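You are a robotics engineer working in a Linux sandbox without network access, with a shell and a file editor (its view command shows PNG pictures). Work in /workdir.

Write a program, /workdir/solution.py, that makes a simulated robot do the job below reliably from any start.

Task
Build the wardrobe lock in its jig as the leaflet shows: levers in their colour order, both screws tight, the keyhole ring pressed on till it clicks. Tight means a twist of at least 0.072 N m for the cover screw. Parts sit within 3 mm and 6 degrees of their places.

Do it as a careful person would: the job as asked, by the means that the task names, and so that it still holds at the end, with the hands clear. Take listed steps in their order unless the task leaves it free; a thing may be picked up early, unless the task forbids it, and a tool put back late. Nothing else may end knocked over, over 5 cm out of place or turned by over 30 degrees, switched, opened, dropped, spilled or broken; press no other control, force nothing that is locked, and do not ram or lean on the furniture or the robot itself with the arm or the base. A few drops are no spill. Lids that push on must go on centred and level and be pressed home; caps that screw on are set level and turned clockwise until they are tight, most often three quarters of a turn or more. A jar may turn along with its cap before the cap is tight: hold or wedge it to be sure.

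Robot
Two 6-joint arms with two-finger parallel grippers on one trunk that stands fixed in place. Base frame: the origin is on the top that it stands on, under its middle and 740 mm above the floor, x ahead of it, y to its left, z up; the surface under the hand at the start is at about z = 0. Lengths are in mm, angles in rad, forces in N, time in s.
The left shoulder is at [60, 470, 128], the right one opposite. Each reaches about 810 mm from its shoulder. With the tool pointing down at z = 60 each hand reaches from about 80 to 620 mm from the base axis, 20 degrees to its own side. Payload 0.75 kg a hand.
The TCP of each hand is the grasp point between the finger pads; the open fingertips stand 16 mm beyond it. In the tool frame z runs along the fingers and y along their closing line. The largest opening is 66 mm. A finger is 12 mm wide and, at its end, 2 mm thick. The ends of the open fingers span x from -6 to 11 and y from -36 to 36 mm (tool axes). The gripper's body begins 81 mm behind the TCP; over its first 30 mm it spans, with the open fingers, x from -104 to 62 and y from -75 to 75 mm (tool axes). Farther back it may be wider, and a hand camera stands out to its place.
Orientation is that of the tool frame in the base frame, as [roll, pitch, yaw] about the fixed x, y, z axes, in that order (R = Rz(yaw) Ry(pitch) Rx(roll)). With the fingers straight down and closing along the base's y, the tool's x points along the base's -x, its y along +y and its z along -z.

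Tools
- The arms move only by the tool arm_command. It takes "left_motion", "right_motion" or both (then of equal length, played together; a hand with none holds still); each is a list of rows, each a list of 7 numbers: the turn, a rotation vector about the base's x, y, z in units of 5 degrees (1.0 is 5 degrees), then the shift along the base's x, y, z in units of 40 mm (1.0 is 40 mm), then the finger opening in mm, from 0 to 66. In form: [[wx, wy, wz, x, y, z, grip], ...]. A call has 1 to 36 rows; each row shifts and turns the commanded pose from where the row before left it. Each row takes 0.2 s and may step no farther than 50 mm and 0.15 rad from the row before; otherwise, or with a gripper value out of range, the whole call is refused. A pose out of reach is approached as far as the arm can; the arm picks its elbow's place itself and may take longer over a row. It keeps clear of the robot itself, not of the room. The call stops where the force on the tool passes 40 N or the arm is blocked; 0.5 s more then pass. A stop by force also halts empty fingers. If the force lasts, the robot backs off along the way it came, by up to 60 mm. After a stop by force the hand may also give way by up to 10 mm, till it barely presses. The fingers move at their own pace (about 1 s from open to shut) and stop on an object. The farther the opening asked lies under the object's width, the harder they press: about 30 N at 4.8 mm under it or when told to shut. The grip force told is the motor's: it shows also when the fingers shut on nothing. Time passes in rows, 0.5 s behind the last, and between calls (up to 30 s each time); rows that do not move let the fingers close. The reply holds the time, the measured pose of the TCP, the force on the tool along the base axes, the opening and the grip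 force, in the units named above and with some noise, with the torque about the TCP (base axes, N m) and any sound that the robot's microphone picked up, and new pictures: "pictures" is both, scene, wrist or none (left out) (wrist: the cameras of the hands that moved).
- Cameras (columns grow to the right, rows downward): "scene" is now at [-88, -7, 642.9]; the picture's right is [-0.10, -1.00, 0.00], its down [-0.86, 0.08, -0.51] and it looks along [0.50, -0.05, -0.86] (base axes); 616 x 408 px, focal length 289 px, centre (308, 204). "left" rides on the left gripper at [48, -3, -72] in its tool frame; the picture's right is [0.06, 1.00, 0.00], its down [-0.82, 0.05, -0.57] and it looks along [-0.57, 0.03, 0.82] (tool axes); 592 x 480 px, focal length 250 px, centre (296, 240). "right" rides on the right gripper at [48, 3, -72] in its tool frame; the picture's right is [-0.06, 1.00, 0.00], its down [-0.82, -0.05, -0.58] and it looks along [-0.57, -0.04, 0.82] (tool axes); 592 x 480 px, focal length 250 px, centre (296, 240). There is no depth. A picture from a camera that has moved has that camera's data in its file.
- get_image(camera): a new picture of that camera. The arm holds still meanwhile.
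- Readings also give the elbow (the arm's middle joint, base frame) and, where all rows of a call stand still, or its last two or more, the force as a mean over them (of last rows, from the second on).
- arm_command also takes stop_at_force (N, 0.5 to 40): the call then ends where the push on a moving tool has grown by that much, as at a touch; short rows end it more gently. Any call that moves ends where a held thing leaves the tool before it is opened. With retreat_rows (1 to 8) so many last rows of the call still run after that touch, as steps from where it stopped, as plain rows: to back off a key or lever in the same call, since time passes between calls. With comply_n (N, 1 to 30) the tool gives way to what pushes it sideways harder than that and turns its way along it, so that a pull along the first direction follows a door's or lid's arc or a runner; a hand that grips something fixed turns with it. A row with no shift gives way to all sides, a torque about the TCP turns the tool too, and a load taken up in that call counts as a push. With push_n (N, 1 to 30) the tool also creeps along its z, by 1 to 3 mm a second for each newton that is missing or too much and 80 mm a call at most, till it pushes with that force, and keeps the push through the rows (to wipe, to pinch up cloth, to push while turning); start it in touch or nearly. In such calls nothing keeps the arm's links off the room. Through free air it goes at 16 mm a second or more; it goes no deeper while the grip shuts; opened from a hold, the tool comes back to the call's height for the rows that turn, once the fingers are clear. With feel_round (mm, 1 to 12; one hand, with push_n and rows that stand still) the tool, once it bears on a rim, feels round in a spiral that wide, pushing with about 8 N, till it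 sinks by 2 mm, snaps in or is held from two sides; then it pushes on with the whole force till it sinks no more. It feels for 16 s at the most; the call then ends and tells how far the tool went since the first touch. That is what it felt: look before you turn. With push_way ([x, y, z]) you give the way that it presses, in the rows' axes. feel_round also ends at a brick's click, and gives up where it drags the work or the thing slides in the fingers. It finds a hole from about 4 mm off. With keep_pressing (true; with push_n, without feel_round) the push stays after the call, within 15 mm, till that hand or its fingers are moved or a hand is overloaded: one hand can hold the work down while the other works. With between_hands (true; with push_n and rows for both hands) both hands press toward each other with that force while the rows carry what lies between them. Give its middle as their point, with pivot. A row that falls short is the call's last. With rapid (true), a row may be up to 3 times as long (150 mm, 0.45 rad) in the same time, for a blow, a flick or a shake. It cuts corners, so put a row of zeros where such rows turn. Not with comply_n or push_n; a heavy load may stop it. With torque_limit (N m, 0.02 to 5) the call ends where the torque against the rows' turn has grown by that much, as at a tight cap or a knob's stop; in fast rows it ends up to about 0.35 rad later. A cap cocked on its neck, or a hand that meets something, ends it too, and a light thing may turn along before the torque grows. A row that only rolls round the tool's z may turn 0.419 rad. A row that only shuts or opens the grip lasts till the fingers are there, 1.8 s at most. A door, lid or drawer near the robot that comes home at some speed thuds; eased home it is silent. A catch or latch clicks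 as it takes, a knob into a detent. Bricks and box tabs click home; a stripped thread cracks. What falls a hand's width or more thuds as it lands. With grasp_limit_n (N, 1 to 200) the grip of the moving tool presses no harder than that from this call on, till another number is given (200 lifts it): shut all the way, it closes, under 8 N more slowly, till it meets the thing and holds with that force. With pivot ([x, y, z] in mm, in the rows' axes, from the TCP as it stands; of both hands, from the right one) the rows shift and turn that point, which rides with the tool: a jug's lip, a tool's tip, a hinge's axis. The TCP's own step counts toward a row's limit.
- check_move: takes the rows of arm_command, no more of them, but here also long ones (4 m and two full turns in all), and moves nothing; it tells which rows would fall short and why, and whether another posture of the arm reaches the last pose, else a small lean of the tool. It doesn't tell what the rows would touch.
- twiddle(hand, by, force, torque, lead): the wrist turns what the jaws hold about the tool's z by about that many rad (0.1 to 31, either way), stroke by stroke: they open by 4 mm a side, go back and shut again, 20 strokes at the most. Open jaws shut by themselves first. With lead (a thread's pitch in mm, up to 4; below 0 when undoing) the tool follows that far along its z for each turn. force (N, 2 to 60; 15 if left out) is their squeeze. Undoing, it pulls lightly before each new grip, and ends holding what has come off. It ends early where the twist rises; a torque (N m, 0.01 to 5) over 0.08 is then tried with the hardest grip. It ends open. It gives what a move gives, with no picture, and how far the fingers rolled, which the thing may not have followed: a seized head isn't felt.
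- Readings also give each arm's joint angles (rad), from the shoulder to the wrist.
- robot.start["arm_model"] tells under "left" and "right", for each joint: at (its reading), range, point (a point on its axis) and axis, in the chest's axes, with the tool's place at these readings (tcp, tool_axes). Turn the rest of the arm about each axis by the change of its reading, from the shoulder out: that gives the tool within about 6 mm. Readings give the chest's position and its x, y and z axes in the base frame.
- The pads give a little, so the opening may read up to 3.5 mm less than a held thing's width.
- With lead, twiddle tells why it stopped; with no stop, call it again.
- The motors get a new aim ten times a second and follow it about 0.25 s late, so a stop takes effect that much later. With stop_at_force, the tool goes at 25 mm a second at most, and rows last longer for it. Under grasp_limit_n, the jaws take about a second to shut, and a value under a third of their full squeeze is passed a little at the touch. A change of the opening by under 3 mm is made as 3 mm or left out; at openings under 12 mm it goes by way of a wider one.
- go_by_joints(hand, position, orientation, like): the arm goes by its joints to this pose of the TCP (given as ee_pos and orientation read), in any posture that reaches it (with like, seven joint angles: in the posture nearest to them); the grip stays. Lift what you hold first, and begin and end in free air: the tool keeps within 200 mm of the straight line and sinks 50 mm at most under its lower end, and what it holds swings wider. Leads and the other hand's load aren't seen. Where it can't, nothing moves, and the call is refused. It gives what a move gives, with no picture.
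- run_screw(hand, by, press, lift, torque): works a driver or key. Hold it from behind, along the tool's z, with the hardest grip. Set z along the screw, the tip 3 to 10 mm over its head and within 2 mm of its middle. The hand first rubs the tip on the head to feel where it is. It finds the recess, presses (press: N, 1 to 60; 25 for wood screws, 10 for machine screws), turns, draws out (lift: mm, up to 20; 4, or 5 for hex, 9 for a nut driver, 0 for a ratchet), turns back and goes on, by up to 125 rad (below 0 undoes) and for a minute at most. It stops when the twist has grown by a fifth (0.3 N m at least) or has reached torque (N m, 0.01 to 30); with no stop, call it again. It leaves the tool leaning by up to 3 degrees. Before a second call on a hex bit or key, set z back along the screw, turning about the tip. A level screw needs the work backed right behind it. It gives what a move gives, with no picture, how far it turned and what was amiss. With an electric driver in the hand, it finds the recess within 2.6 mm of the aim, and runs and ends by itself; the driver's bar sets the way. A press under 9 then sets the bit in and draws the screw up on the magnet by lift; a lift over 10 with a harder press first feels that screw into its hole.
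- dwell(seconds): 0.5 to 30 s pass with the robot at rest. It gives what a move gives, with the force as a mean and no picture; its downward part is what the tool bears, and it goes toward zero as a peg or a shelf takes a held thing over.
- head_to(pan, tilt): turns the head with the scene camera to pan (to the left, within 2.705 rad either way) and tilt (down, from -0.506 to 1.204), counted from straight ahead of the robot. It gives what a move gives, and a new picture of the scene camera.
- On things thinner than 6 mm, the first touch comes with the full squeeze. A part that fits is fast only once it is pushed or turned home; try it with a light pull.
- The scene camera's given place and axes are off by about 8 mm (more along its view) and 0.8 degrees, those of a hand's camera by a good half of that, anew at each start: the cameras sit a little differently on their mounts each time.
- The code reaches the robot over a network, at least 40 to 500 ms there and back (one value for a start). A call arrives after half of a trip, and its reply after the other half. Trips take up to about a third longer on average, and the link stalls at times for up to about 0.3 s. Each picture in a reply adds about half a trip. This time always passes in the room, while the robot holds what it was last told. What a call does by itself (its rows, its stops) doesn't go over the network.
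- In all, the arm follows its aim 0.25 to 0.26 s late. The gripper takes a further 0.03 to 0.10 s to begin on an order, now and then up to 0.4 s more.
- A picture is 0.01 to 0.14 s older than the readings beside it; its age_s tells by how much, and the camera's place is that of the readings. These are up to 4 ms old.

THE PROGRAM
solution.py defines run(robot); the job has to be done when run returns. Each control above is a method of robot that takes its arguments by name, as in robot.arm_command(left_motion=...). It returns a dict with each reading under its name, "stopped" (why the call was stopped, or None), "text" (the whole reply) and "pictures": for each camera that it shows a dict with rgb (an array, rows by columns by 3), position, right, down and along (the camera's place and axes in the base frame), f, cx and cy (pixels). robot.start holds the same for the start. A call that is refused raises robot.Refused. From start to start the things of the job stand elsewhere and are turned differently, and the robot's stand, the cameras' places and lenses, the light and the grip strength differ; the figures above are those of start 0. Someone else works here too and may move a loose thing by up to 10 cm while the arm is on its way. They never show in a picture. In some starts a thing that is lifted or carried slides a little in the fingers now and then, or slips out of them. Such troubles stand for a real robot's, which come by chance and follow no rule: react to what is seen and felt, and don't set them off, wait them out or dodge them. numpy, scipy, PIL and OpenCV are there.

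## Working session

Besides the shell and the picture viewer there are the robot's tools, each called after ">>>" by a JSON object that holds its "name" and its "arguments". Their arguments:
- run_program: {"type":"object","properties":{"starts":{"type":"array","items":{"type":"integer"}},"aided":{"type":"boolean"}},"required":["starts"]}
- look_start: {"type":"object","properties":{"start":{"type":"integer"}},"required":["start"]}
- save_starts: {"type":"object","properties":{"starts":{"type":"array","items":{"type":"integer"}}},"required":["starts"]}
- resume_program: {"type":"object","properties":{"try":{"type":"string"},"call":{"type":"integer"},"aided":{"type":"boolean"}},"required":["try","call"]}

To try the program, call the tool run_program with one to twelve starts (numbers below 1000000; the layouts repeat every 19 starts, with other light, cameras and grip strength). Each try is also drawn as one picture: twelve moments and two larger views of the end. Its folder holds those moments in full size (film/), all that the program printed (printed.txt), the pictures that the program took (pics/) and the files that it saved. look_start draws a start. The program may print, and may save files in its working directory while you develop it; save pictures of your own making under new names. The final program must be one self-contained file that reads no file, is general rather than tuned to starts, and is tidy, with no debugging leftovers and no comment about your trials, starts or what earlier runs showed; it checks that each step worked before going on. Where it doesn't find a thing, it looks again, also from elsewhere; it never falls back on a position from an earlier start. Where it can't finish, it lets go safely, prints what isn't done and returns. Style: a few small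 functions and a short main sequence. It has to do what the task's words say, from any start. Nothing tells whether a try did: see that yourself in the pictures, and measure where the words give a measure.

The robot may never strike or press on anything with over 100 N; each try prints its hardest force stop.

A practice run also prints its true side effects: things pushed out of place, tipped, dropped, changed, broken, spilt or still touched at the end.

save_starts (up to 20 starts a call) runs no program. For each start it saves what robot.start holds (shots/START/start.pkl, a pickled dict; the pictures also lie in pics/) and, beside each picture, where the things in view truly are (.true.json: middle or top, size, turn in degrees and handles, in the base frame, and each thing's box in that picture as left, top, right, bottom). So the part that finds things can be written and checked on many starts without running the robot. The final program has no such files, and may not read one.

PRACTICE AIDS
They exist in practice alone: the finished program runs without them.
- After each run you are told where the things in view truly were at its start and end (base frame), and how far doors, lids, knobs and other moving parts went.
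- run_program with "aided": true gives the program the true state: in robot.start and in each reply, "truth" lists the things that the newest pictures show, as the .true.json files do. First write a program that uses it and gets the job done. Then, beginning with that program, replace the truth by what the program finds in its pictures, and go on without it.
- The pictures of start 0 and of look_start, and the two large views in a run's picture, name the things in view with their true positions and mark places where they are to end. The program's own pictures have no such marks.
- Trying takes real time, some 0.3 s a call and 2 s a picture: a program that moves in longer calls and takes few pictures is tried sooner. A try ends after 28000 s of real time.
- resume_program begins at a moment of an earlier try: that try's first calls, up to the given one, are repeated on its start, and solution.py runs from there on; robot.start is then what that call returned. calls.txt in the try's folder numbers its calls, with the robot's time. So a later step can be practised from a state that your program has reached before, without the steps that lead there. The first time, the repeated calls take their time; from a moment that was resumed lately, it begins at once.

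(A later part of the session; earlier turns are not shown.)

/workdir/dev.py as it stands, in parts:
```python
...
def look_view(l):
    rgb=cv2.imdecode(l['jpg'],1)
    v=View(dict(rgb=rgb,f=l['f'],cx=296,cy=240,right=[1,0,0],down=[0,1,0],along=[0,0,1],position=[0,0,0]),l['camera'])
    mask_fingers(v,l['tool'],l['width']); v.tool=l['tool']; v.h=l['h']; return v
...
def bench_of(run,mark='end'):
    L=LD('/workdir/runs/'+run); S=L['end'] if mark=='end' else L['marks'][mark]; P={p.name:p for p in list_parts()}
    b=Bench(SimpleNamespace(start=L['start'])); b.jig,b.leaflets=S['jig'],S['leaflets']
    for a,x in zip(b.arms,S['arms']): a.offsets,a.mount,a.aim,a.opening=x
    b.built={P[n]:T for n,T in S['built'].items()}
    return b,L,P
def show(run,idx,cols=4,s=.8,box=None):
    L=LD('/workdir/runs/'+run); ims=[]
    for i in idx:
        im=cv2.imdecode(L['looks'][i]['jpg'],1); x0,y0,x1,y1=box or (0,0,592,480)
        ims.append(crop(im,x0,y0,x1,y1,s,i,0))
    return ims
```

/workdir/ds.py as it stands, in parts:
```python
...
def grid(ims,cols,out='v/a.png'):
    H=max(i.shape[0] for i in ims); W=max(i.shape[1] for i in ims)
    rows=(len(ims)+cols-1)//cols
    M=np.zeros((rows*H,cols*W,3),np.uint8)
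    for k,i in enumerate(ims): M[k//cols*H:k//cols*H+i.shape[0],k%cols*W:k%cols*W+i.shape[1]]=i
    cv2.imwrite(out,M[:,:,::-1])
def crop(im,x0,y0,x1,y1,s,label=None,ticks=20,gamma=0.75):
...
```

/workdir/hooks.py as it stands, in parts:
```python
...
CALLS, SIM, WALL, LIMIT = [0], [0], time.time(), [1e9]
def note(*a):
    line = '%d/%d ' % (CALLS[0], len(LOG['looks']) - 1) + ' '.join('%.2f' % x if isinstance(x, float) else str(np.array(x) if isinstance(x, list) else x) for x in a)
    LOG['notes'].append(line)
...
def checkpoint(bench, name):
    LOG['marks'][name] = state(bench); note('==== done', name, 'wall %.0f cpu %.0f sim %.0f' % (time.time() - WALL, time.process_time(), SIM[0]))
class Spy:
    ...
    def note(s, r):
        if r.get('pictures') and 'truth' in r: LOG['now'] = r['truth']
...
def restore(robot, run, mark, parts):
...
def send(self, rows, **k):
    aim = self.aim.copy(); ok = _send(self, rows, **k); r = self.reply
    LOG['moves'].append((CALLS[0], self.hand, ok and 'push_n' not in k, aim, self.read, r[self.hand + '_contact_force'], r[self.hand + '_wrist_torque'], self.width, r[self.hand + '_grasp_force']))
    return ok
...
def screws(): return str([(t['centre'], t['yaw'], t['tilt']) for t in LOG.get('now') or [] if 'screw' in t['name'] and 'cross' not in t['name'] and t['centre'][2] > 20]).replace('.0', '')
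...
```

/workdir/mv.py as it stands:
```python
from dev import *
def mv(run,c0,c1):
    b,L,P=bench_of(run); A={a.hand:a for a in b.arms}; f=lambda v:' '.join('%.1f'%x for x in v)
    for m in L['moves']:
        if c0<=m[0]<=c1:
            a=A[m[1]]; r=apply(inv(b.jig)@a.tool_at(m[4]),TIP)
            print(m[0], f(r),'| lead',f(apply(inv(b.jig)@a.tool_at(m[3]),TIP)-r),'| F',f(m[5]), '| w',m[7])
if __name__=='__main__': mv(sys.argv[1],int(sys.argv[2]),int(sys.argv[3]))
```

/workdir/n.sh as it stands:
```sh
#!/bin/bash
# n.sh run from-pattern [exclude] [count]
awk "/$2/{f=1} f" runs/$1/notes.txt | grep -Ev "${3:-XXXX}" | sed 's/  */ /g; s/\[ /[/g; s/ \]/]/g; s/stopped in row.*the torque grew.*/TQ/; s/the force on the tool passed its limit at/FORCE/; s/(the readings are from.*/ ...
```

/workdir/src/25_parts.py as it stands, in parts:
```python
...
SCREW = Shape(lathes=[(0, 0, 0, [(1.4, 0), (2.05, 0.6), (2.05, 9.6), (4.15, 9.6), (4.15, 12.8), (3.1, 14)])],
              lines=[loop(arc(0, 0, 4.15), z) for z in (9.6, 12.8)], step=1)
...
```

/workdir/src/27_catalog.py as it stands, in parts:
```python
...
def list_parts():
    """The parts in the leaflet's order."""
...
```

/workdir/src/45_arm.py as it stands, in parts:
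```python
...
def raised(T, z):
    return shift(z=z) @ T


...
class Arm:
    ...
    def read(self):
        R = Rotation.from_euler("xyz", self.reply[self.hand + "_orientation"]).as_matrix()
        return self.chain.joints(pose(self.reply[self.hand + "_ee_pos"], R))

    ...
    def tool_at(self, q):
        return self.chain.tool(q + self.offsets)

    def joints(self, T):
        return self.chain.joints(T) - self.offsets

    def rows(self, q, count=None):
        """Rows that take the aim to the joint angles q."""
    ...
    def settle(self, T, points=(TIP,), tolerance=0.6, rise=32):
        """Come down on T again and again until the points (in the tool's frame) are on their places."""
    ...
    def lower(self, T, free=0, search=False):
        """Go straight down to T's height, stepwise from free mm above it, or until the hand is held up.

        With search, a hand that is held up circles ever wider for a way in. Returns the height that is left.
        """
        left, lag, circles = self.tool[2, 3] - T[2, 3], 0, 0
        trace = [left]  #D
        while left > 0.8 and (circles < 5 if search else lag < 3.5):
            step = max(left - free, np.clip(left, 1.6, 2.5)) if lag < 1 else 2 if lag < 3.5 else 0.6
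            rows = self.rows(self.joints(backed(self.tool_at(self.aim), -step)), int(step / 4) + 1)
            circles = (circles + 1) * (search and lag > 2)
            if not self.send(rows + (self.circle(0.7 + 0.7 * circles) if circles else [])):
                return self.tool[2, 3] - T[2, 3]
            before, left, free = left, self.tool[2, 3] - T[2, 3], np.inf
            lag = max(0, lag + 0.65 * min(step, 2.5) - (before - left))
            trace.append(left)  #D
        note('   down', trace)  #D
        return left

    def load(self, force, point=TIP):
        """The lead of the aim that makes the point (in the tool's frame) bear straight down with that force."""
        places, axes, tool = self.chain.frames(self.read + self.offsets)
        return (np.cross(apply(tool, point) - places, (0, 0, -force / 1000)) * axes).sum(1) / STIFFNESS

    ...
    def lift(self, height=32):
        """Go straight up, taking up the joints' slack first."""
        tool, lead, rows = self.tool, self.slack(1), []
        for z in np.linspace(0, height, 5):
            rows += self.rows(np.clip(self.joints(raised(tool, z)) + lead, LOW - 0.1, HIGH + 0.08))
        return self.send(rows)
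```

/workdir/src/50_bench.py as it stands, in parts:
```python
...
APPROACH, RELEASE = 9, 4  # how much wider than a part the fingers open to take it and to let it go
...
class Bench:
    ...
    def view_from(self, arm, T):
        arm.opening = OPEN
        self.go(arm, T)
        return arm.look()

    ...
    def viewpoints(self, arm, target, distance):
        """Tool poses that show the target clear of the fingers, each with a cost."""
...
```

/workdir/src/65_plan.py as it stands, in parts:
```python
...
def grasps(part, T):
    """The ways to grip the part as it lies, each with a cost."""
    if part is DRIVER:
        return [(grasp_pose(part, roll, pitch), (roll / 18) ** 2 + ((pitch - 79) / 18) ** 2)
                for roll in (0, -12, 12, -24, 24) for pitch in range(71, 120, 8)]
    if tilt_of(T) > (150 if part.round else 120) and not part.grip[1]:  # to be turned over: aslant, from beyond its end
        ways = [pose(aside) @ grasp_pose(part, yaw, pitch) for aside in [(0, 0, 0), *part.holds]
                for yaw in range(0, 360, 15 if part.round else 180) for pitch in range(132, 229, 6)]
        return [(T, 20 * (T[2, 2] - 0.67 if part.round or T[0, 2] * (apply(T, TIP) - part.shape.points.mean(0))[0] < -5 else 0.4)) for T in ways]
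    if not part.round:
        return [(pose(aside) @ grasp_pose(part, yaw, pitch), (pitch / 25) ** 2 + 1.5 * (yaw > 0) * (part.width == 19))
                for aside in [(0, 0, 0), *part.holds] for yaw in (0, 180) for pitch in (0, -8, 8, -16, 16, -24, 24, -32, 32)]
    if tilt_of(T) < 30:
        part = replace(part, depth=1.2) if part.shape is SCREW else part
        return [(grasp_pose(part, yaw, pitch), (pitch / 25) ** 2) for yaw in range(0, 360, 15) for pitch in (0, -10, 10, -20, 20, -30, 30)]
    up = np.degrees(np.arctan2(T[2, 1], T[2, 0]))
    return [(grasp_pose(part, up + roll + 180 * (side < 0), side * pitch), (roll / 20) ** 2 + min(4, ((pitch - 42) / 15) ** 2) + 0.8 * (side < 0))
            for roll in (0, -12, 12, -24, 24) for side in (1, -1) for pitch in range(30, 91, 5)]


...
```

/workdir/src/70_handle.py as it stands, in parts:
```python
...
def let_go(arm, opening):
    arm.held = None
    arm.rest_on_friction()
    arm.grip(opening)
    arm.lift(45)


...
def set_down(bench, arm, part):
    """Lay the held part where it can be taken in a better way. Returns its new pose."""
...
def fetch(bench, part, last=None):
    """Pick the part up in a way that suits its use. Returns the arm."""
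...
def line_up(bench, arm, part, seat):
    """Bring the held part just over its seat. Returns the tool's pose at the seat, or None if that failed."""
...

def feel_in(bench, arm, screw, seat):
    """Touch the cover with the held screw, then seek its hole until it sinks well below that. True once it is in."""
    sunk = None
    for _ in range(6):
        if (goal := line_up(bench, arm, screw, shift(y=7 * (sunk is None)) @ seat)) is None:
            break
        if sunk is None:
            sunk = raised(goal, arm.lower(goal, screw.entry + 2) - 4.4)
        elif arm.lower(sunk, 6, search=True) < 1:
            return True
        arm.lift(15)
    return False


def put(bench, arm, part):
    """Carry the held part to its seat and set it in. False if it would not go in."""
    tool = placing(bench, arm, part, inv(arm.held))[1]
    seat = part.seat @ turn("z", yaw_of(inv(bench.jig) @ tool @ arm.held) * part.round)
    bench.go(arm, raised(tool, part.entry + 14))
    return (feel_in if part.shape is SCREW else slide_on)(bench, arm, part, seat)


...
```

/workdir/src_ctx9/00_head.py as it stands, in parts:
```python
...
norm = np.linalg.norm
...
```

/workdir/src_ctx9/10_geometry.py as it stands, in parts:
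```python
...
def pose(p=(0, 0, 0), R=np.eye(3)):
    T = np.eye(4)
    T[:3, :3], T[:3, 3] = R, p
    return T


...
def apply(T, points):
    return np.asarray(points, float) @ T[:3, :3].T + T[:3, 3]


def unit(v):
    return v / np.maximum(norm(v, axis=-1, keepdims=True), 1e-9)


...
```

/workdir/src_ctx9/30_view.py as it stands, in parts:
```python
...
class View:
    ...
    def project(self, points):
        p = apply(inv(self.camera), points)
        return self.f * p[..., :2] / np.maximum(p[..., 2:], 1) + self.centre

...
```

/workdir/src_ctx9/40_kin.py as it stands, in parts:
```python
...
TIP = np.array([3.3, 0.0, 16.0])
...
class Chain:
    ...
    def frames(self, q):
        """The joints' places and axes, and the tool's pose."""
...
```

```bash
cd /workdir && cp -r src src_ctx10 && python - <<'E'
import re
def sub(f,a,b):
    s=open(f).read(); assert s.count(a)==1,(f,a,s.count(a)); open(f,'w').write(s.replace(a,b))
sub('src/45_arm.py','''    def load(self, force, point=TIP):''','''    def dip(self, z):
        """Aim straight down at the height z. Returns the height that the tool gets to."""
        self.send(self.rows(self.joints(raised(self.tool, z - self.tool[2, 3])), 3))
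        return self.tool[2, 3]

    def sweep(self, by, point):
        """Shift the point (in the tool's frame) by the wrist alone. Returns the height that the tool gets to."""
        places, axes, tool = self.chain.frames(self.read + self.offsets)
        turns = np.linalg.pinv(np.cross(axes, apply(tool, point) - places)[3:5].T) @ by
        self.send(self.rows(self.aim + np.r_[0, 0, 0, turns, 0], 3))
        return self.tool[2, 3]

    def load(self, force, point=TIP):''')
s=open('src/70_handle.py').read()
a=s.index('def feel_in'); b=s.index('def put(')
s=s[:a]+'''def draw_across(arm, goal, way):
    """Set the held screw's tip lightly on the cover and draw it that way. True if it sinks into its hole."""
    above, level = np.inf, arm.dip(goal[2, 3] + 3)
    while goal[2, 3] < level < above - 0.7:
        above, level = level, arm.dip(level - 2.3)
    trace = [level - goal[2, 3]]  #D
    for _ in range(3):
        if arm.sweep(2.4 * way, arm.held[:3, 3]) < level - 1:
            note('  sinking', trace, (arm.tool @ arm.held - goal @ arm.held)[:3, 3])  #D
            return arm.dip(level - 6) < min(level - 3.3, goal[2, 3] + 1.5)
    note('  drawn', trace, (arm.tool @ arm.held - goal @ arm.held)[:3, 3])  #D
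    return False


def feel_in(bench, arm, screw, seat):
    """Seek the screw's hole on tracks along the closing line, the way in which it cannot swivel. True once it is in."""
    if (goal := line_up(bench, arm, screw, seat)) is None:
        return False
    way = unit(goal[:3, 1] * (1, 1, 0))
    for track in (0, 1, -1, 2, -2, 0.5, -0.5, 3, -3):
        start = pose(track * np.cross(way, (0, 0, 1)) - 2.8 * way) @ goal
        arm.settle(raised(start, screw.entry + 7), [arm.held[:3, 3]], tolerance=0.5, rise=20)
        if draw_across(arm, goal, way):
            note(' in', track, (arm.tool @ arm.held - goal @ arm.held)[:3, 3] @ np.array([np.cross(way, (0, 0, 1)), way, (0, 0, 1)]).T)  #D
            return True
        arm.lift(12)
    return False


'''+s[b:]
open('src/70_handle.py','w').write(s)
sub('src/65_plan.py','''        part = replace(part, depth=1.2) if part.shape is SCREW else part
''','')
E
cat > exp.py <<'E'


def _run(robot):
    parts = list_parts(); LIMIT[0] = 1100
    bench = restore(robot, '055_start10' if robot.start['time_s'] < 850 else '055_start13', 'cover secured', parts)
    def views(arm, screw, tag):
        idx = []
        for d in (165, 120):
            spot = apply(bench.jig @ screw.seat, screw.grip); choices, vs = list(bench.viewpoints(arm, spot, d)), []
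            def cost(c):
                ray = unit(apply(c[1], arm.mount[:3, 3]) - spot)
                return c[0] + 12 * abs(ray[2] - 0.85) + 0.1 * norm(arm.joints(c[1]) - arm.aim) + sum(8 * ray @ unit(v.eye - spot) for v in vs)
            while choices and len(vs) < 2: vs.append(bench.view_from(arm, min(choices, key=cost)[1]))
            idx += [v.index for v in vs]
        note('VIEWS', tag, screw.name, idx, screws())
    for rnd in range(3):
      for screw in parts[11:13]:
        try:
            arm = fetch(bench, screw, bench.jig @ screw.seat if rnd else None)
            if rnd == 2:
                arm = fetch(bench, screw, set_down(bench, arm, screw))
            ok = put(bench, arm, screw)
        except Slipped as s: arm, ok = s.args[0], 'slip'
        let_go(arm, screw.width + RELEASE)
        views(arm, screw, ok)
E
./build.sh hooks.py exp.py; python names.py
```

```text
2000 solution.py
unused globals ['extra', 'os']
unused in survey {'cost'}
unused in note {'s'}
```

>>> {"name": "resume_program", "arguments": {"try": "055_start10", "call": 305, "aided": true}}

```text
start 10: the program ran to its end; ended at 1357 s after 311 calls; force stops 1, the hardest at 40 N; side effects: lk screw1 is still touched; picture: runs/057_start10/film.png
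truly, at the start (base frame, mm): lock case middle [198.0, 108.0, 15.0], turned 48.0 degrees; lock bolt middle [363.0, -189.0, 31.0], turned -90.0 degrees; key barrel middle [478.0, 18.0, 14.0], turned 48.0 degrees; red lock lever middle [403.0, 315.0, 23.0], turned -96.0 degrees; white lock lever middle [282.0, 208.0, 23.0], turned -90.0 degrees; blue lock lever middle [350.0, 311.0, 23.0], turned -90.0 degrees; purple lock lever middle [402.0, 208.0, 23.0], turned -90.0 degrees; green lock lever middle [279.0, 298.0, 23.0], turned -91.0 degrees; black lock lever middle [342.0, 217.0, 23.0], turned -88.0 degrees; lock cover middle [438.0, -190.0, 23.0], turned -90.0 degrees; cover screw middle [230.0, 237.0, 4.0], turned -126.0 degrees; cover screw middle [368.0, 106.0, 4.0], turned -79.0 degrees; keyhole ring middle [178.0, 7.0, 4.0], turned -106.0 degrees; lock leaflet middle [632.0, 20.0, 133.0], turned -90.0 degrees; new spring middle [293.0, 560.0, 20.0], turned -90.0 degrees; cross screwdriver middle [468.0, -328.0, 15.0], turned -6.0 degrees
truly, at the end (base frame, mm): 
~~~~~~~~~~~~~~~~~~~^^^^^^^^^^^^^^^^^^^^^^^^^^^^^^^^^^^^^^^^^^^^^^^^^^^^^^^^^^^^^^
  File "solution.py", line 1934, in call
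    r = getattr(s._r, name)(**k); CALLS[0] += 1; s.note(r); assert time.time() - WALL < LIMIT[0], 'dev time limit'; SIM[0] = r.get('time_s', SIM[0])
                                                                   ^^^^^^^^^^^^^^^^^^^^^^^^^^^^^
AssertionError: dev time limit

cpu 27 looks 71 calls 311
```

```bash
cd /workdir && ./n.sh 057_start10 "." "settle| miss |down \[" 150 | cut -c1-150
```

```text
4/12 inspect first screw False 0.33 tilt 75.22 [26.3 -124.8 0.1] 
9/14 inspect first screw False 0.27 tilt 74.99 [-84.1 -175.5 0.7] 
38/26 inspect first screw False 0.66 tilt 75.00 [1.5 -1.2 1.4] 
38/26 plan left 3.21 45.00 [1.7 -0.4 9.7]
41/27 hover 0.71 67 [0.9 0.2 0.]
48/27 !! arm_command stopped in row 1 (left hand): FORCE 40 N 
50/27 grip 1.57 7.60 [-1. 0.2 -1.2]
53/28 held 0.58 21 [-0.1 -0. -0. 0. 0. 0.] [([287, 60, 57], -105, 1), ([368, 106, 4], -79, 75)]
57/29 held 0.65 21 [0.3 -0.1 0. 0. 0. -0.] [([287, 62, 50], -104, 1), ([368, 106, 4], -79, 75)]
63/29 sinking [4.5] [1.6 -1.2 2.5]
72/29 sinking [4.4] [1. -1.9 2.1]
83/29 drawn [4.2] [1.3 0.4 3.8]
92/29 drawn [4.6] [0.8 -2.5 4.]
100/29 drawn [4.] [3.7 -0.7 3.9]
109/29 sinking [4.8] [1.2 -1.5 2.1]
119/29 sinking [4.] [0.9 -2.1 2.]
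130/29 drawn [3.7] [0.5 -4.4 4.]
138/29 drawn [4.] [2.9 2.4 4.]
151/33 VIEWS False first screw [30 31 32 33] []
155/35 inspect second screw False 0.26 tilt 74.96 [246.8 199.4 13.4] 
159/37 inspect second screw False 0.70 tilt 74.80 [0.8 -3.8 -0.8] 
159/37 plan left 2.36 45.00 [1.7 0.4 9.7]
161/38 hover 0.57 69 [0.4 -0.3 -0.1]
169/38 grip 3.36 8.00 [-1.9 0. -3.1]
172/39 held 0.87 23 [-0.4 -0. -0.1 0. 0. -0.] [([299, 81, 19], 80, 180), ([285, -21, 55], -180, 1)]
175/40 held 0.88 23 [0. -0. -0.1 0. 0. -0.] [([299, 81, 19], 80, 180), ([285, -22, 52], -180, 1)]
184/40 sinking [-0.3] [0.2 0.1 -2.1]
194/40 sinking [2.9] [-1.2 0.8 0.9]
195/40 in 1 [0.7 -1.1 -1.9]
206/44 VIEWS True second screw [41 42 43 44] [([285, -21, 37], 179, 0)]
210/46 refit first screw 0.25 [-13. -23.8 14.] [([299, 81, 19], 79, 180), ([285, -21, 37], 179, 0)]
214/47 again 10 29062
214/47 change 0.90 [282. -26. 26.5]
218/49 inspect first screw True 0.67 tilt 8.47 [-0.3 -3.1 -0.2] [([299, 81, 19], 79, 180), ([285, -21, 37], 179, 0)]
218/49 plan left 0.00 -0.00 [0. 0. 9.]
220/50 hover 0.64 61 [-0.1 -0.1 -0.]
225/50 grip -0.20 7.40 [-1.6 0.2 -2.8]
227/50 !! arm_command stopped in row 6 (left hand): the held thing left the tool; the commanded pose is now the measured one []
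239/54 VIEWS slip first screw [51 52 53 54] []
244/56 refit second screw 0.48 [295.8 -21. 38.8] []
244/56 plan right 0.00 -0.00 [-0. 0. 9.]
246/57 hover 0.54 61 [1. 4.2 -0.]
254/57 grip 1.86 8.00 [1. -0.7 -2.8]
257/58 held 0.54 31 [1.8 0.5 -0. -0. 1.2 -0.] []
264/59 held 0.48 36 [-0.1 -0.6 3. -0. 1.8 0.] []
269/60 held 0.41 37 [0.5 0.2 0.1 -0. 0. 0.] []
276/60 !! arm_command stopped in row 3 (right hand): the held thing left the tool; the commanded pose is now the measured one []
287/64 VIEWS slip second screw [61 62 63 64] []
292/66 refit first screw 0.02 [288.4 69. 38.5] []
295/67 again 10 42532
295/67 change 0.99 [294. -20. 26.5]
299/69 inspect first screw True 0.55 tilt 18.78 [283.6 -35.1 45.9] []
299/69 plan right 0.17 -10.00 [-0.2 0.4 9.]
302/70 hover 0.52 68 [0.7 0.6 -0.2]
309/70 grip 2.60 8.20 [-4.3 0.2 -1.1]
310/70 relay 80.01 [180. -81.5 0.3] 10.71
```

```bash
cd /workdir && python mv.py 057_start10 42 50; python mv.py 057_start10 59 74; python mv.py 057_start10 178 196; python mv.py 057_start10 223 228; cat > t.py <<'E'
from dev import *
b,L,P=bench_of('057_start10'); ims=[]
for i in (29,40,43,44,50,53,54,57):
    v=look_view(L['looks'][i]); u,w=v.project(apply(b.jig,(-41 if i==29 else 41,-14,28))).astype(int)
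    ims.append(crop(v.rgb,u-50,w-50,u+50,w+50,3,str(i),0))
grid(ims,4)
print([t['name'] for t in L['looks'][53]['truth']])
E
python t.py
```

```text
42 -220.9 -70.8 10.4 | lead 0.8 0.8 -0.1 | F 1.2 -1.0 6.3 | w 17.9
43 -220.2 -70.0 11.4 | lead 0.1 -0.1 -1.2 | F 1.3 -0.1 7.6 | w 17.9
44 -220.6 -69.5 -5.2 | lead 0.4 -0.5 -0.6 | F 0.9 2.5 12.5 | w 17.5
45 -220.1 -69.4 -5.4 | lead -0.1 -0.6 -2.9 | F -2.8 8.5 21.6 | w 16.7
46 -220.1 -69.4 -5.7 | lead -0.1 -0.6 -4.6 | F -4.4 9.9 26.9 | w 16.5
47 -219.7 -69.4 -6.0 | lead -0.5 -0.6 -6.3 | F -5.5 13.2 32.3 | w 16.3
48 -219.6 -69.7 -6.1 | lead -0.6 -0.3 -8.2 | F -2.0 3.2 3.9 | w 16.7
49 -219.6 -70.2 -6.0 | lead 2.4 3.9 5.6 | F 0.3 -0.3 -7.9 | w 17.9
50 -219.7 -70.2 -6.1 | lead 2.5 3.9 5.7 | F 1.2 -0.2 -1.9 | w 7.6
59 -42.0 -20.2 33.4 | lead 0.2 -0.0 -1.5 | F 0.5 -4.0 6.2 | w 7.6
60 -42.0 -20.2 33.4 | lead -0.0 -0.0 -2.3 | F -0.7 -8.4 8.6 | w 7.6
61 -41.3 -19.7 33.3 | lead 0.9 1.2 -2.2 | F -1.0 -7.9 8.9 | w 7.6
62 -40.2 -18.4 33.0 | lead 1.4 1.6 -1.9 | F -1.4 -5.3 9.4 | w 7.6
63 -38.9 -16.5 31.4 | lead 1.7 1.4 -0.2 | F -1.2 2.6 4.0 | w 7.6
64 -39.0 -16.4 31.3 | lead 0.1 -0.1 -4.0 | F 0.0 -10.4 10.3 | w 7.6
65 -39.4 -16.9 37.0 | lead 4.0 1.8 23.8 | F 1.0 0.4 -7.9 | w 7.6
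66 -40.1 -20.8 41.3 | lead -1.0 0.1 -1.5 | F -0.2 -4.0 5.6 | w 7.6
67 -40.8 -21.1 40.5 | lead -0.3 0.4 -0.6 | F 0.0 -2.5 3.8 | w 7.6
68 -41.2 -20.9 33.2 | lead 0.4 -0.3 -1.4 | F -0.4 -4.5 6.5 | w 7.6
69 -41.3 -20.8 33.2 | lead 0.1 -0.1 -2.3 | F -0.1 -6.8 8.9 | w 7.6
70 -40.6 -19.7 33.1 | lead 1.0 0.6 -2.1 | F -0.5 -15.6 14.1 | w 7.6
71 -40.5 -19.6 33.1 | lead 2.5 2.2 -2.1 | F -5.4 7.6 9.5 | w 7.6
72 -38.2 -17.2 31.0 | lead 1.7 1.4 0.0 | F -2.3 3.9 7.2 | w 7.6
73 -38.2 -17.1 30.9 | lead 0.0 -0.1 -3.6 | F 0.2 -12.2 11.8 | w 7.6
74 -38.4 -16.6 35.8 | lead 3.7 0.8 24.4 | F 0.4 0.7 -6.7 | w 7.6
178 39.0 -19.2 40.8 | lead 0.6 0.3 -0.3 | F -0.6 -5.6 3.4 | w 8.0
179 39.9 -18.7 34.9 | lead -0.9 -0.5 -2.4 | F -0.5 -2.4 4.5 | w 8.0
180 40.5 -18.4 32.6 | lead -0.6 -0.4 0.0 | F -1.2 -3.7 3.7 | w 8.0
181 40.6 -18.2 31.8 | lead -0.1 -0.1 -1.5 | F -0.9 -0.5 5.0 | w 8.0
182 41.6 -18.2 30.3 | lead -0.9 -0.1 -0.8 | F -0.1 -2.1 4.5 | w 8.0
183 41.9 -18.1 29.2 | lead -0.3 -0.1 -1.2 | F -0.4 -2.0 5.3 | w 8.0
184 42.0 -18.3 27.4 | lead 1.9 0.6 0.6 | F -1.6 -2.3 6.6 | w 8.0
185 42.0 -18.3 27.2 | lead 0.0 -0.0 -4.0 | F -3.1 -8.3 10.0 | w 8.0
186 41.8 -17.1 32.9 | lead 3.0 0.2 24.9 | F -0.6 0.9 -6.2 | w 8.0
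187 38.8 -19.4 39.7 | lead 0.9 -0.5 0.8 | F 0.1 -4.6 3.9 | w 8.0
188 40.7 -19.5 43.1 | lead -0.9 -0.4 -2.6 | F 0.8 -3.3 5.8 | w 8.0
189 40.4 -20.3 41.2 | lead -0.7 0.4 -0.7 | F -1.3 -2.9 4.4 | w 8.0
190 39.2 -20.4 40.3 | lead 0.5 0.5 0.2 | F 0.5 -5.0 4.1 | w 8.0
191 40.3 -19.6 41.7 | lead -0.6 -0.3 -1.2 | F -0.5 -3.6 4.7 | w 8.0
192 39.7 -20.0 32.7 | lead 0.6 0.3 -0.2 | F -0.8 -0.1 5.5 | w 8.0
193 39.7 -19.5 32.6 | lead -0.0 -0.5 -2.2 | F 0.0 -8.8 6.9 | w 8.0
194 41.4 -19.6 30.4 | lead 0.6 0.1 -0.1 | F -1.7 8.4 3.1 | w 8.0
195 41.2 -19.4 27.6 | lead 0.2 -0.3 -1.1 | F -1.5 -1.9 5.1 | w 8.0
196 41.2 -19.4 27.6 | lead 2.5 -0.4 9.6 | F 0.1 0.3 -0.3 | w 8.0
223 41.6 -18.7 26.6 | lead 0.0 -0.1 0.4 | F -0.6 -0.3 4.9 | w 17.9
224 42.9 -17.8 29.3 | lead 1.2 -0.0 7.6 | F -7.8 15.8 -1.9 | w 17.9
225 42.9 -17.8 29.8 | lead 1.2 -0.0 7.1 | F -4.7 10.6 -0.5 | w 7.4
226 42.1 -16.6 56.8 | lead 4.0 -0.6 33.9 | F -2.0 1.3 -10.4 | w 7.4
228 -37.0 -14.7 64.0 | lead 0.8 0.3 6.3 | F -3.4 5.4 -4.4 | w 0.0
[]
```

View /workdir/v/a.png

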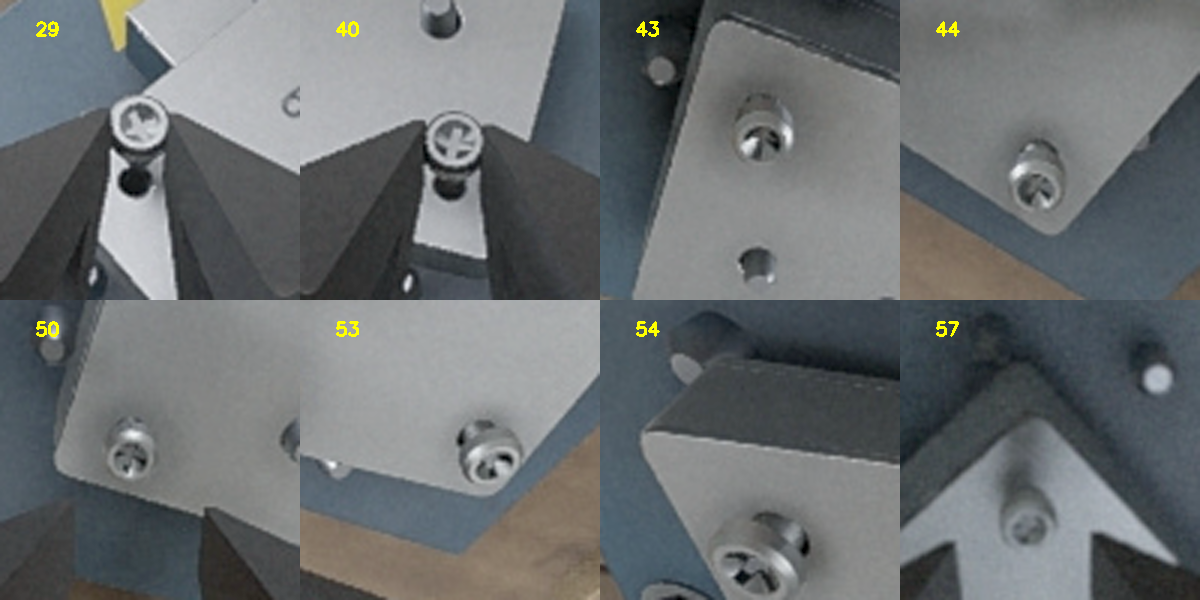

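```bash
cd /workdir && cat sub.py; cat > t.py <<'E'
from dev import *
F=[]
for run in ('055_start10','055_start13','055_start17','050_start1','050_start0','047_start3'):
    try: b,L,P=bench_of(run)
    except Exception as e: print(run,e); continue
    A={a.hand:a for a in b.arms}; last={}; f=[]
    for m in L.get('moves',[]):
        a=A[m[1]]; z=a.tool_at(m[4])[2,3]; lead=a.tool_at(m[3])[2,3]-z
        if m[1] in last and z<last[m[1]]-1.5 and lead>-1.2 and z<120: f.append(m[5][2])
        last[m[1]]=z
    if f: print(run,len(f),np.percentile(f,[5,50,95,99,100]))
E
python t.py; grep -n "def bench_of" -A14 dev.py; cat src/55_calibrate.py | sed -n 70,112p
```

```text
def sub(f,a,b,n=1):
    f='/workdir/'+f
    s=open(f).read(); assert a in s,(f,a); open(f,'w').write(s.replace(a,b,n))
055_start10 143 [3.31 5.1  6.39 7.42 8.9 ]
055_start13 199 [3.8  5.4  6.71 7.61 9.1 ]
055_start17 63 [3.82 5.6  6.59 6.91 7.1 ]
050_start1 71 [3.   5.8  7.05 7.41 7.9 ]
050_start0 45 [2.42 4.9  6.16 6.46 6.5 ]
047_start3 196 [3.05 5.2  6.43 8.25 9.9 ]
79:def bench_of(run,mark='end'):
80-    L=LD('/workdir/runs/'+run); S=L['end'] if mark=='end' else L['marks'][mark]; P={p.name:p for p in list_parts()}
81-    b=Bench(SimpleNamespace(start=L['start'])); b.jig,b.leaflets=S['jig'],S['leaflets']
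82-    for a,x in zip(b.arms,S['arms']): a.offsets,a.mount,a.aim,a.opening=x
83-    b.built={P[n]:T for n,T in S['built'].items()}
84-    return b,L,P
85-def show(run,idx,cols=4,s=.8,box=None):
86-    L=LD('/workdir/runs/'+run); ims=[]
87-    for i in idx:
88-        im=cv2.imdecode(L['looks'][i]['jpg'],1); x0,y0,x1,y1=box or (0,0,592,480)
89-        ims.append(crop(im,x0,y0,x1,y1,s,i,0))
90-    return ims
                return min([norm((q - other) * (3, 2, 2, 2.5, 2.5, 1)) for other in taken], default=0) - 0.4 * choice[0]
            bench.go(arm, max(choices, key=novelty)[1])
            taken.append(arm.read)
            arm.look()
            mounts.append(find_mount(arm.picture, nominal, arm.width))
            arm.mount = arm.mount_by_fingers = max(mounts, key=lambda mount: mount[1])[0]
            view = arm.view()
            fit = sight_jig(bench, view, first=good == 0)
            if fit.score > 0.58 and fit.count > 100:
                covariance = inv(fit.information + 1e-3 * np.eye(6)) + np.diag(spread(0.15, 0.15, 0.05, 0.05) ** 2)
                sightings.append((arm, arm.read, inv(view.camera) @ fit.T, np.linalg.cholesky(inv(covariance)).T))
                guess = shift(*fit.T[:2, 3], JIG_TOP) @ turn("z", yaw_of(fit.T)) if guess is None else guess
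                adjust(bench, sightings, guess)
                good += 1
    bench.leaflets += (bench.jig - rough)[:2, 3].clip(-20, 20)


def survey(bench, distance=300):
    """Take pictures until the whole table in front of the robot has been seen."""
    spots = np.stack(np.meshgrid(np.arange(-40, 560, 20), np.arange(-500, 370, 20), [0]), -1).reshape(-1, 3)
    spots = spots[bench.before_leaflets(spots) & (norm(spots, axis=1) > 70) & (norm(spots - bench.arms[0].chain.shoulder, axis=1) > 190)]
    bench.views = []
    for arm in bench.arms:
        bench.clear(but=arm)
        arm.grip(OPEN)
        own = spots[spots[:, 1] * arm.chain.sense < 15]
        probe, choices = arm.view(), []
        for target in own[bench.dice.choice(len(own), 14)]:
            for cost, T in sorted(bench.viewpoints(arm, target, distance), key=lambda choice: choice[0])[:12]:
                probe.camera = T @ arm.mount
                seen = probe.sees(own) & (norm(own - probe.eye, axis=1) < 1.3 * min(distance, probe.eye[2]))
                choices.append((seen, T))
        unseen = np.ones(len(own), bool)
        for _ in range(8):
            seen, T = max(choices, key=lambda choice: (choice[0] & unseen).sum())
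            if (seen & unseen).sum() < 3:
                break
            bench.views.append(bench.view_from(arm, T))
            unseen &= ~seen
    return bench.views
```

```bash
cd /workdir && python - <<'E'
from sub import sub
sub('src/45_arm.py','''            lag = max(0, lag + 0.65 * min(step, 2.5) - (before - left))''','''            borne = self.reply[self.hand + "_contact_force"][2]
            lag = max(0, lag + 0.65 * min(step, 2.5) - (before - left), (borne - 11) / 3)''')
s=open('src/70_handle.py').read()
a=s.index('def draw_across'); b=s.index('def feel_in(')
s=s[:a]+'''def draw_across(arm, floor, way):
    """Set the held screw's tip lightly on the cover and draw it that way. True if it sinks to about the height floor.

    It falls in two steps: through the cover, then into the case.
    """
    tip, across = arm.held[:3, 3], np.cross(way, (0, 0, 1))
    above, level = np.inf, arm.dip(floor + 3)
    while floor - 1 < level < above - 0.7:
        above, level = level, arm.dip(level - 2.3)
    note('  touch', level - floor)  #D
    if level > floor and all(arm.sweep(1.8 * way, tip) > level - 1 for _ in range(4)):
        return False
    for aside in (-way, -way, across, -across, -across, way, across, way):
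        if arm.dip(arm.tool[2, 3] - 3) < np.clip(level - 3.3, floor - 1, floor + 1.3):
            return True
        note('  part way', arm.tool[2, 3] - floor)  #D
        arm.sweep(2.6 * aside, tip)
    return False


'''+s[b:]
s=s.replace('draw_across(arm, goal, way):','draw_across(arm, goal[2, 3], way):')
open('src/70_handle.py','w').write(s)
E
cat > exp.py <<'E'


def _run(robot):
    parts = list_parts(); LIMIT[0] = 1000
    bench = restore(robot, '055_start10' if robot.start['time_s'] < 850 else '055_start13', 'cover secured', parts)
    def views(arm, screw, tag):
        idx = []
        for d in (165, 120):
            spot = apply(bench.jig @ screw.seat, screw.grip); choices, vs = list(bench.viewpoints(arm, spot, d)), []
            def cost(c):
                ray = unit(apply(c[1], arm.mount[:3, 3]) - spot)
                return c[0] + 12 * abs(ray[2] - 0.8) + 0.1 * norm(arm.joints(c[1]) - arm.aim) + sum(8 * ray @ unit(v.eye - spot) for v in vs)
            while choices and len(vs) < 2: vs.append(bench.view_from(arm, min(choices, key=cost)[1]))
            idx += [v.index for v in vs]
        note('VIEWS', tag, screw.name, idx, screws())
    for screw in parts[11:13]:
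        try:
            arm = fetch(bench, screw)
            for k in range(3):
                ok = put(bench, arm, screw); note('PUT', ok)
                if k < 2: arm.lift(25)
        except Slipped as s: arm, ok = s.args[0], 'slip'
        let_go(arm, screw.width + RELEASE)
        views(arm, screw, ok)
        if ok: bench.built[screw] = screw.seat
    checkpoint(bench, 'screws')
E
./build.sh hooks.py exp.py
```

```text
2008 solution.py
```

>>> {"name": "resume_program", "arguments": {"try": "055_start10", "call": 305, "aided": true}}

```text
start 10: the program ran to its end; ended at 1230 s after 276 calls; force stops 0; side effects: lk screw1 is still touched; picture: runs/058_start10/film.png
truly, at the start (base frame, mm): lock case middle [198.0, 108.0, 15.0], turned 48.0 degrees; lock bolt middle [363.0, -189.0, 31.0], turned -90.0 degrees; key barrel middle [478.0, 18.0, 14.0], turned 48.0 degrees; red lock lever middle [403.0, 315.0, 23.0], turned -96.0 degrees; white lock lever middle [282.0, 208.0, 23.0], turned -90.0 degrees; blue lock lever middle [350.0, 311.0, 23.0], turned -90.0 degrees; purple lock lever middle [402.0, 208.0, 23.0], turned -90.0 degrees; green lock lever middle [279.0, 298.0, 23.0], turned -91.0 degrees; black lock lever middle [342.0, 217.0, 23.0], turned -88.0 degrees; lock cover middle [438.0, -190.0, 23.0], turned -90.0 degrees; cover screw middle [230.0, 237.0, 4.0], turned -126.0 degrees; cover screw middle [368.0, 106.0, 4.0], turned -79.0 degrees; keyhole ring middle [178.0, 7.0, 4.0], turned -106.0 degrees; lock leaflet middle [632.0, 20.0, 133.0], turned -90.0 degrees; new spring middle [293.0, 560.0, 20.0], turned -90.0 degrees; cross screwdriver middle [468.0, -328.0, 15.0], turned -6.0 degrees
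truly, at the end (base frame, mm): lock case middle [303.0, 21.0, 27.0], turned -90.0 degrees; key barrel middle [287.0, 21.0, 29.0], turned 57.0 degrees; blue lock lever middle [350.0, 311.0, 23.0], turned -90.0 degrees; purple lock lever middle [402.0, 208.0, 23.0], turned -90.0 degrees; black lock lever middle [342.0, 217.0, 23.0], turned -88.0 degrees; lock cover middle [304.0, 21.0, 34.0], turned -90.0 degrees; cover screw middle [285.0, 62.0, 37.0], turned -107.0 degrees; cover screw middle [290.0, -25.0, 42.0], turned 129.0 degrees; keyhole ring middle [178.0, 7.0, 4.0], turned -106.0 degrees; cross screwdriver middle [468.0, -328.0, 15.0], turned -6.0 degrees; lock leaflet middle [632.0, 20.0, 133.0], turned -90.0 degrees
~~~~~~~~~~~~~~~~~~~^^^^^^^^^^^^^^^^^^^^^^^^^^^^^^^^^^^^^^^^^^^^^^^^^^^^^^^^^^^^^^
  File "solution.py", line 1941, in call
    r = getattr(s._r, name)(**k); CALLS[0] += 1; s.note(r); assert time.time() - WALL < LIMIT[0], 'dev time limit'; SIM[0] = r.get('time_s', SIM[0])
                                                                   ^^^^^^^^^^^^^^^^^^^^^^^^^^^^^
AssertionError: dev time limit

cpu 23 looks 51 calls 276
```

```bash
cd /workdir && ./n.sh 058_start10 "." "settle| miss |down \[" 150 | cut -c1-130
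```

```text
4/12 inspect first screw False 0.28 tilt 74.78 [16. -78.6 -1.8] 
9/14 inspect first screw False 0.27 tilt 75.00 [-84.2 -171.9 -0.7] 
38/26 inspect first screw False 0.64 tilt 74.91 [1.2 -1.4 0.3] 
38/26 plan left 3.68 45.00 [1.7 -0.4 9.7]
40/27 hover 0.71 67 [-0.1 0.2 -0.1]
46/27 grip 2.24 7.80 [-1.4 1.6 -2.2]
49/28 held 0.63 23 [-0.5 0.1 -0.1 -0. 0. -0.] [([285, 63, 52], -104, 3), ([368, 106, 4], -79, 75)]
54/29 held 0.57 24 [-1. 0.3 2.6 -0. -0. -0.] [([286, 61, 51], -103, 3), ([368, 106, 4], -79, 75)]
57/30 held 0.59 24 [-0. -0. 0. -0. -0. -0.] [([285, 61, 53], -104, 3), ([368, 106, 4], -79, 75)]
64/30 touch 1.07
68/30 in 0 [-0.2 0.4 -1.2]
68/30 PUT True
71/31 held 0.64 24 [0.2 -0.1 0.1 -0. -0. 0.] [([284, 61, 59], -104, 3), ([368, 106, 4], -79, 75)]
73/32 held 0.69 24 [-0. 0. 0. -0. -0. 0.] [([285, 60, 54], -104, 3), ([368, 106, 4], -79, 75)]
78/32 touch 0.67
82/32 in 0 [-0.5 1.7 -1.1]
82/32 PUT True
85/33 held 0.57 23 [-0.1 -0.1 0. -0. -0. 0.] [([284, 61, 59], -104, 3), ([368, 106, 4], -79, 75)]
88/34 held 0.60 22 [0. 0. 0. -0. -0. -0.] [([285, 60, 54], -104, 3), ([368, 106, 4], -79, 75)]
94/34 touch 0.72
99/34 in 0 [-0.3 0.2 -4.9]
99/34 PUT True
111/38 VIEWS True first screw [35 36 37 38] [([285, 62, 37], -107, 0)]
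115/40 inspect second screw False 0.35 tilt 75.03 [-42.1 140.7 -23.4] 
119/42 inspect second screw False 0.66 tilt 74.96 [0.5 -3.8 0.2] 
119/42 plan left 1.78 45.00 [1.7 0.4 9.7]
121/43 hover 0.66 67 [-0.3 -0.2 0.1]
124/43 blocked [-3.9 -1.4 -7.6]
129/45 refit second screw 0.73 [0.4 -3.5 1.2] [([368, 106, 4], -79, 75)]
129/45 plan left 2.19 -50.00 [1.9 0.4 9.9]
131/46 hover 0.76 58 [1.4 0.5 -0.1]
136/46 grip 0.74 8.00 [-0.1 0.5 -0.8]
139/47 held 0.66 41 [-0.2 -0.1 0. 0. 0. -0.] [([285, 62, 37], -107, 0), ([286, -23, 55], 128, 2)]
143/48 held 0.66 41 [0.1 0.4 -0. -0. 0. 0.] [([285, 62, 37], -107, 0), ([287, -22, 51], 128, 2)]
148/48 touch 5.31
157/48 touch 5.20
167/48 touch 5.06
177/48 touch 5.21
187/48 touch 4.97
192/48 in -2 [-2.3 1.5 -0.1]
192/48 PUT True
195/49 held 0.70 38 [0.3 -0.7 0. 0. -0. -0.] [([285, 62, 37], -107, 0), ([286, -21, 55], 127, 6)]
199/50 held 0.71 38 [0. 0.1 -0. 0. -0. -0.] [([285, 62, 37], -107, 0), ([287, -23, 49], 127, 5)]
204/50 touch 5.21
213/50 touch 5.25
222/50 touch 5.12
232/50 touch 5.26
242/50 touch 5.00
251/50 touch 4.94
261/50 touch 5.25
274/50 touch 5.08
```

```bash
cd /workdir && python mv.py 058_start10 120 125; grep -E "^12[234]/" runs/058_start10/notes.txt; cat > t.py <<'E'
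from dev import *
b,L,P=bench_of('058_start10'); ims=[]
ims=show('058_start10',[43,46,48],s=.7)
grid(ims,3)
E
python t.py; sed -n 1,30p src/35_fingers.py
```

```text
120 -89.0 64.3 16.9 | lead 0.9 -0.0 0.2 | F 1.5 -1.3 5.7 | w 17.7
122 -87.7 63.7 9.7 | lead -0.1 0.3 -0.5 | F 1.4 -1.0 5.6 | w 17.7
123 -88.2 64.2 -0.1 | lead 0.5 -0.5 -6.7 | F -1.4 8.0 17.8 | w 19.0
124 -88.2 64.3 -0.1 | lead 0.4 -0.6 -8.7 | F -4.6 8.8 19.4 | w 19.2
125 -88.7 64.5 33.8 | lead 4.8 2.5 24.0 | F 0.1 -0.3 -8.1 | w 17.7
122/43   settle 1 [-0.3 -0.1  0.5]
124/43    down [18.4  8.7  8.7]
124/43  blocked [-3.9 -1.4 -7.6]


# ---------------------------------------------------------------- the fingers

# Sections through a finger in the tool's frame: z, x from, x to, y from, y to (y from its pad).
FINGER = np.array([(16, -1.6, 8.2, 0, 1.69), (-30, -18.65, 17.35, 4.77, 21.8),
                   (-46, -25.5, 27, 6.4, 25), (-60, -31.5, 23.5, 8, 24)])


def finger_corners(width):
    """Corners of the sections, by finger and section."""
    corners = np.array([[(x, y + width / 2, z) for x in (x0, x1) for y in (y0, y1)] for z, x0, x1, y0, y1 in FINGER])
    return np.array([corners, corners * (1, -1, 1)])


def finger_outline(width):
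    """Points and tangents of the fingers' outline, as a shape gives them."""
    lines = []
    for tip, root in finger_corners(width)[:, :2]:
        lines += [[tip[0] + (tip[0] - root[0]) * k for k in (-0.04, -1.3)], [root[3], tip[3] + (root[3] - tip[3]) * 0.04]]
    ends = [sample_line(tip[[2, 0]] + (tip[[0, 2]] - tip[[2, 0]]) * 0.15, 0.9) for tip in finger_corners(width)[:, 0]]
    return (np.vstack(part) for part in zip(*[sample_line(line, 2) for line in lines], *ends))


def find_mount(picture, mount, width):
    """Correct the camera's pose in the tool's frame by the fingers' outline in its picture."""
    view = View(picture, mount)
    points, tangents = finger_outline(width)
    grey = np.log(cv2.GaussianBlur(view.rgb.astype("f4").mean(2), (0, 0), 1.5) + 0.3 * view.level)
    dx, dy = cv2.Sobel(grey, cv2.CV_32F, 1, 0), cv2.Sobel(grey, cv2.CV_32F, 0, 1)
```

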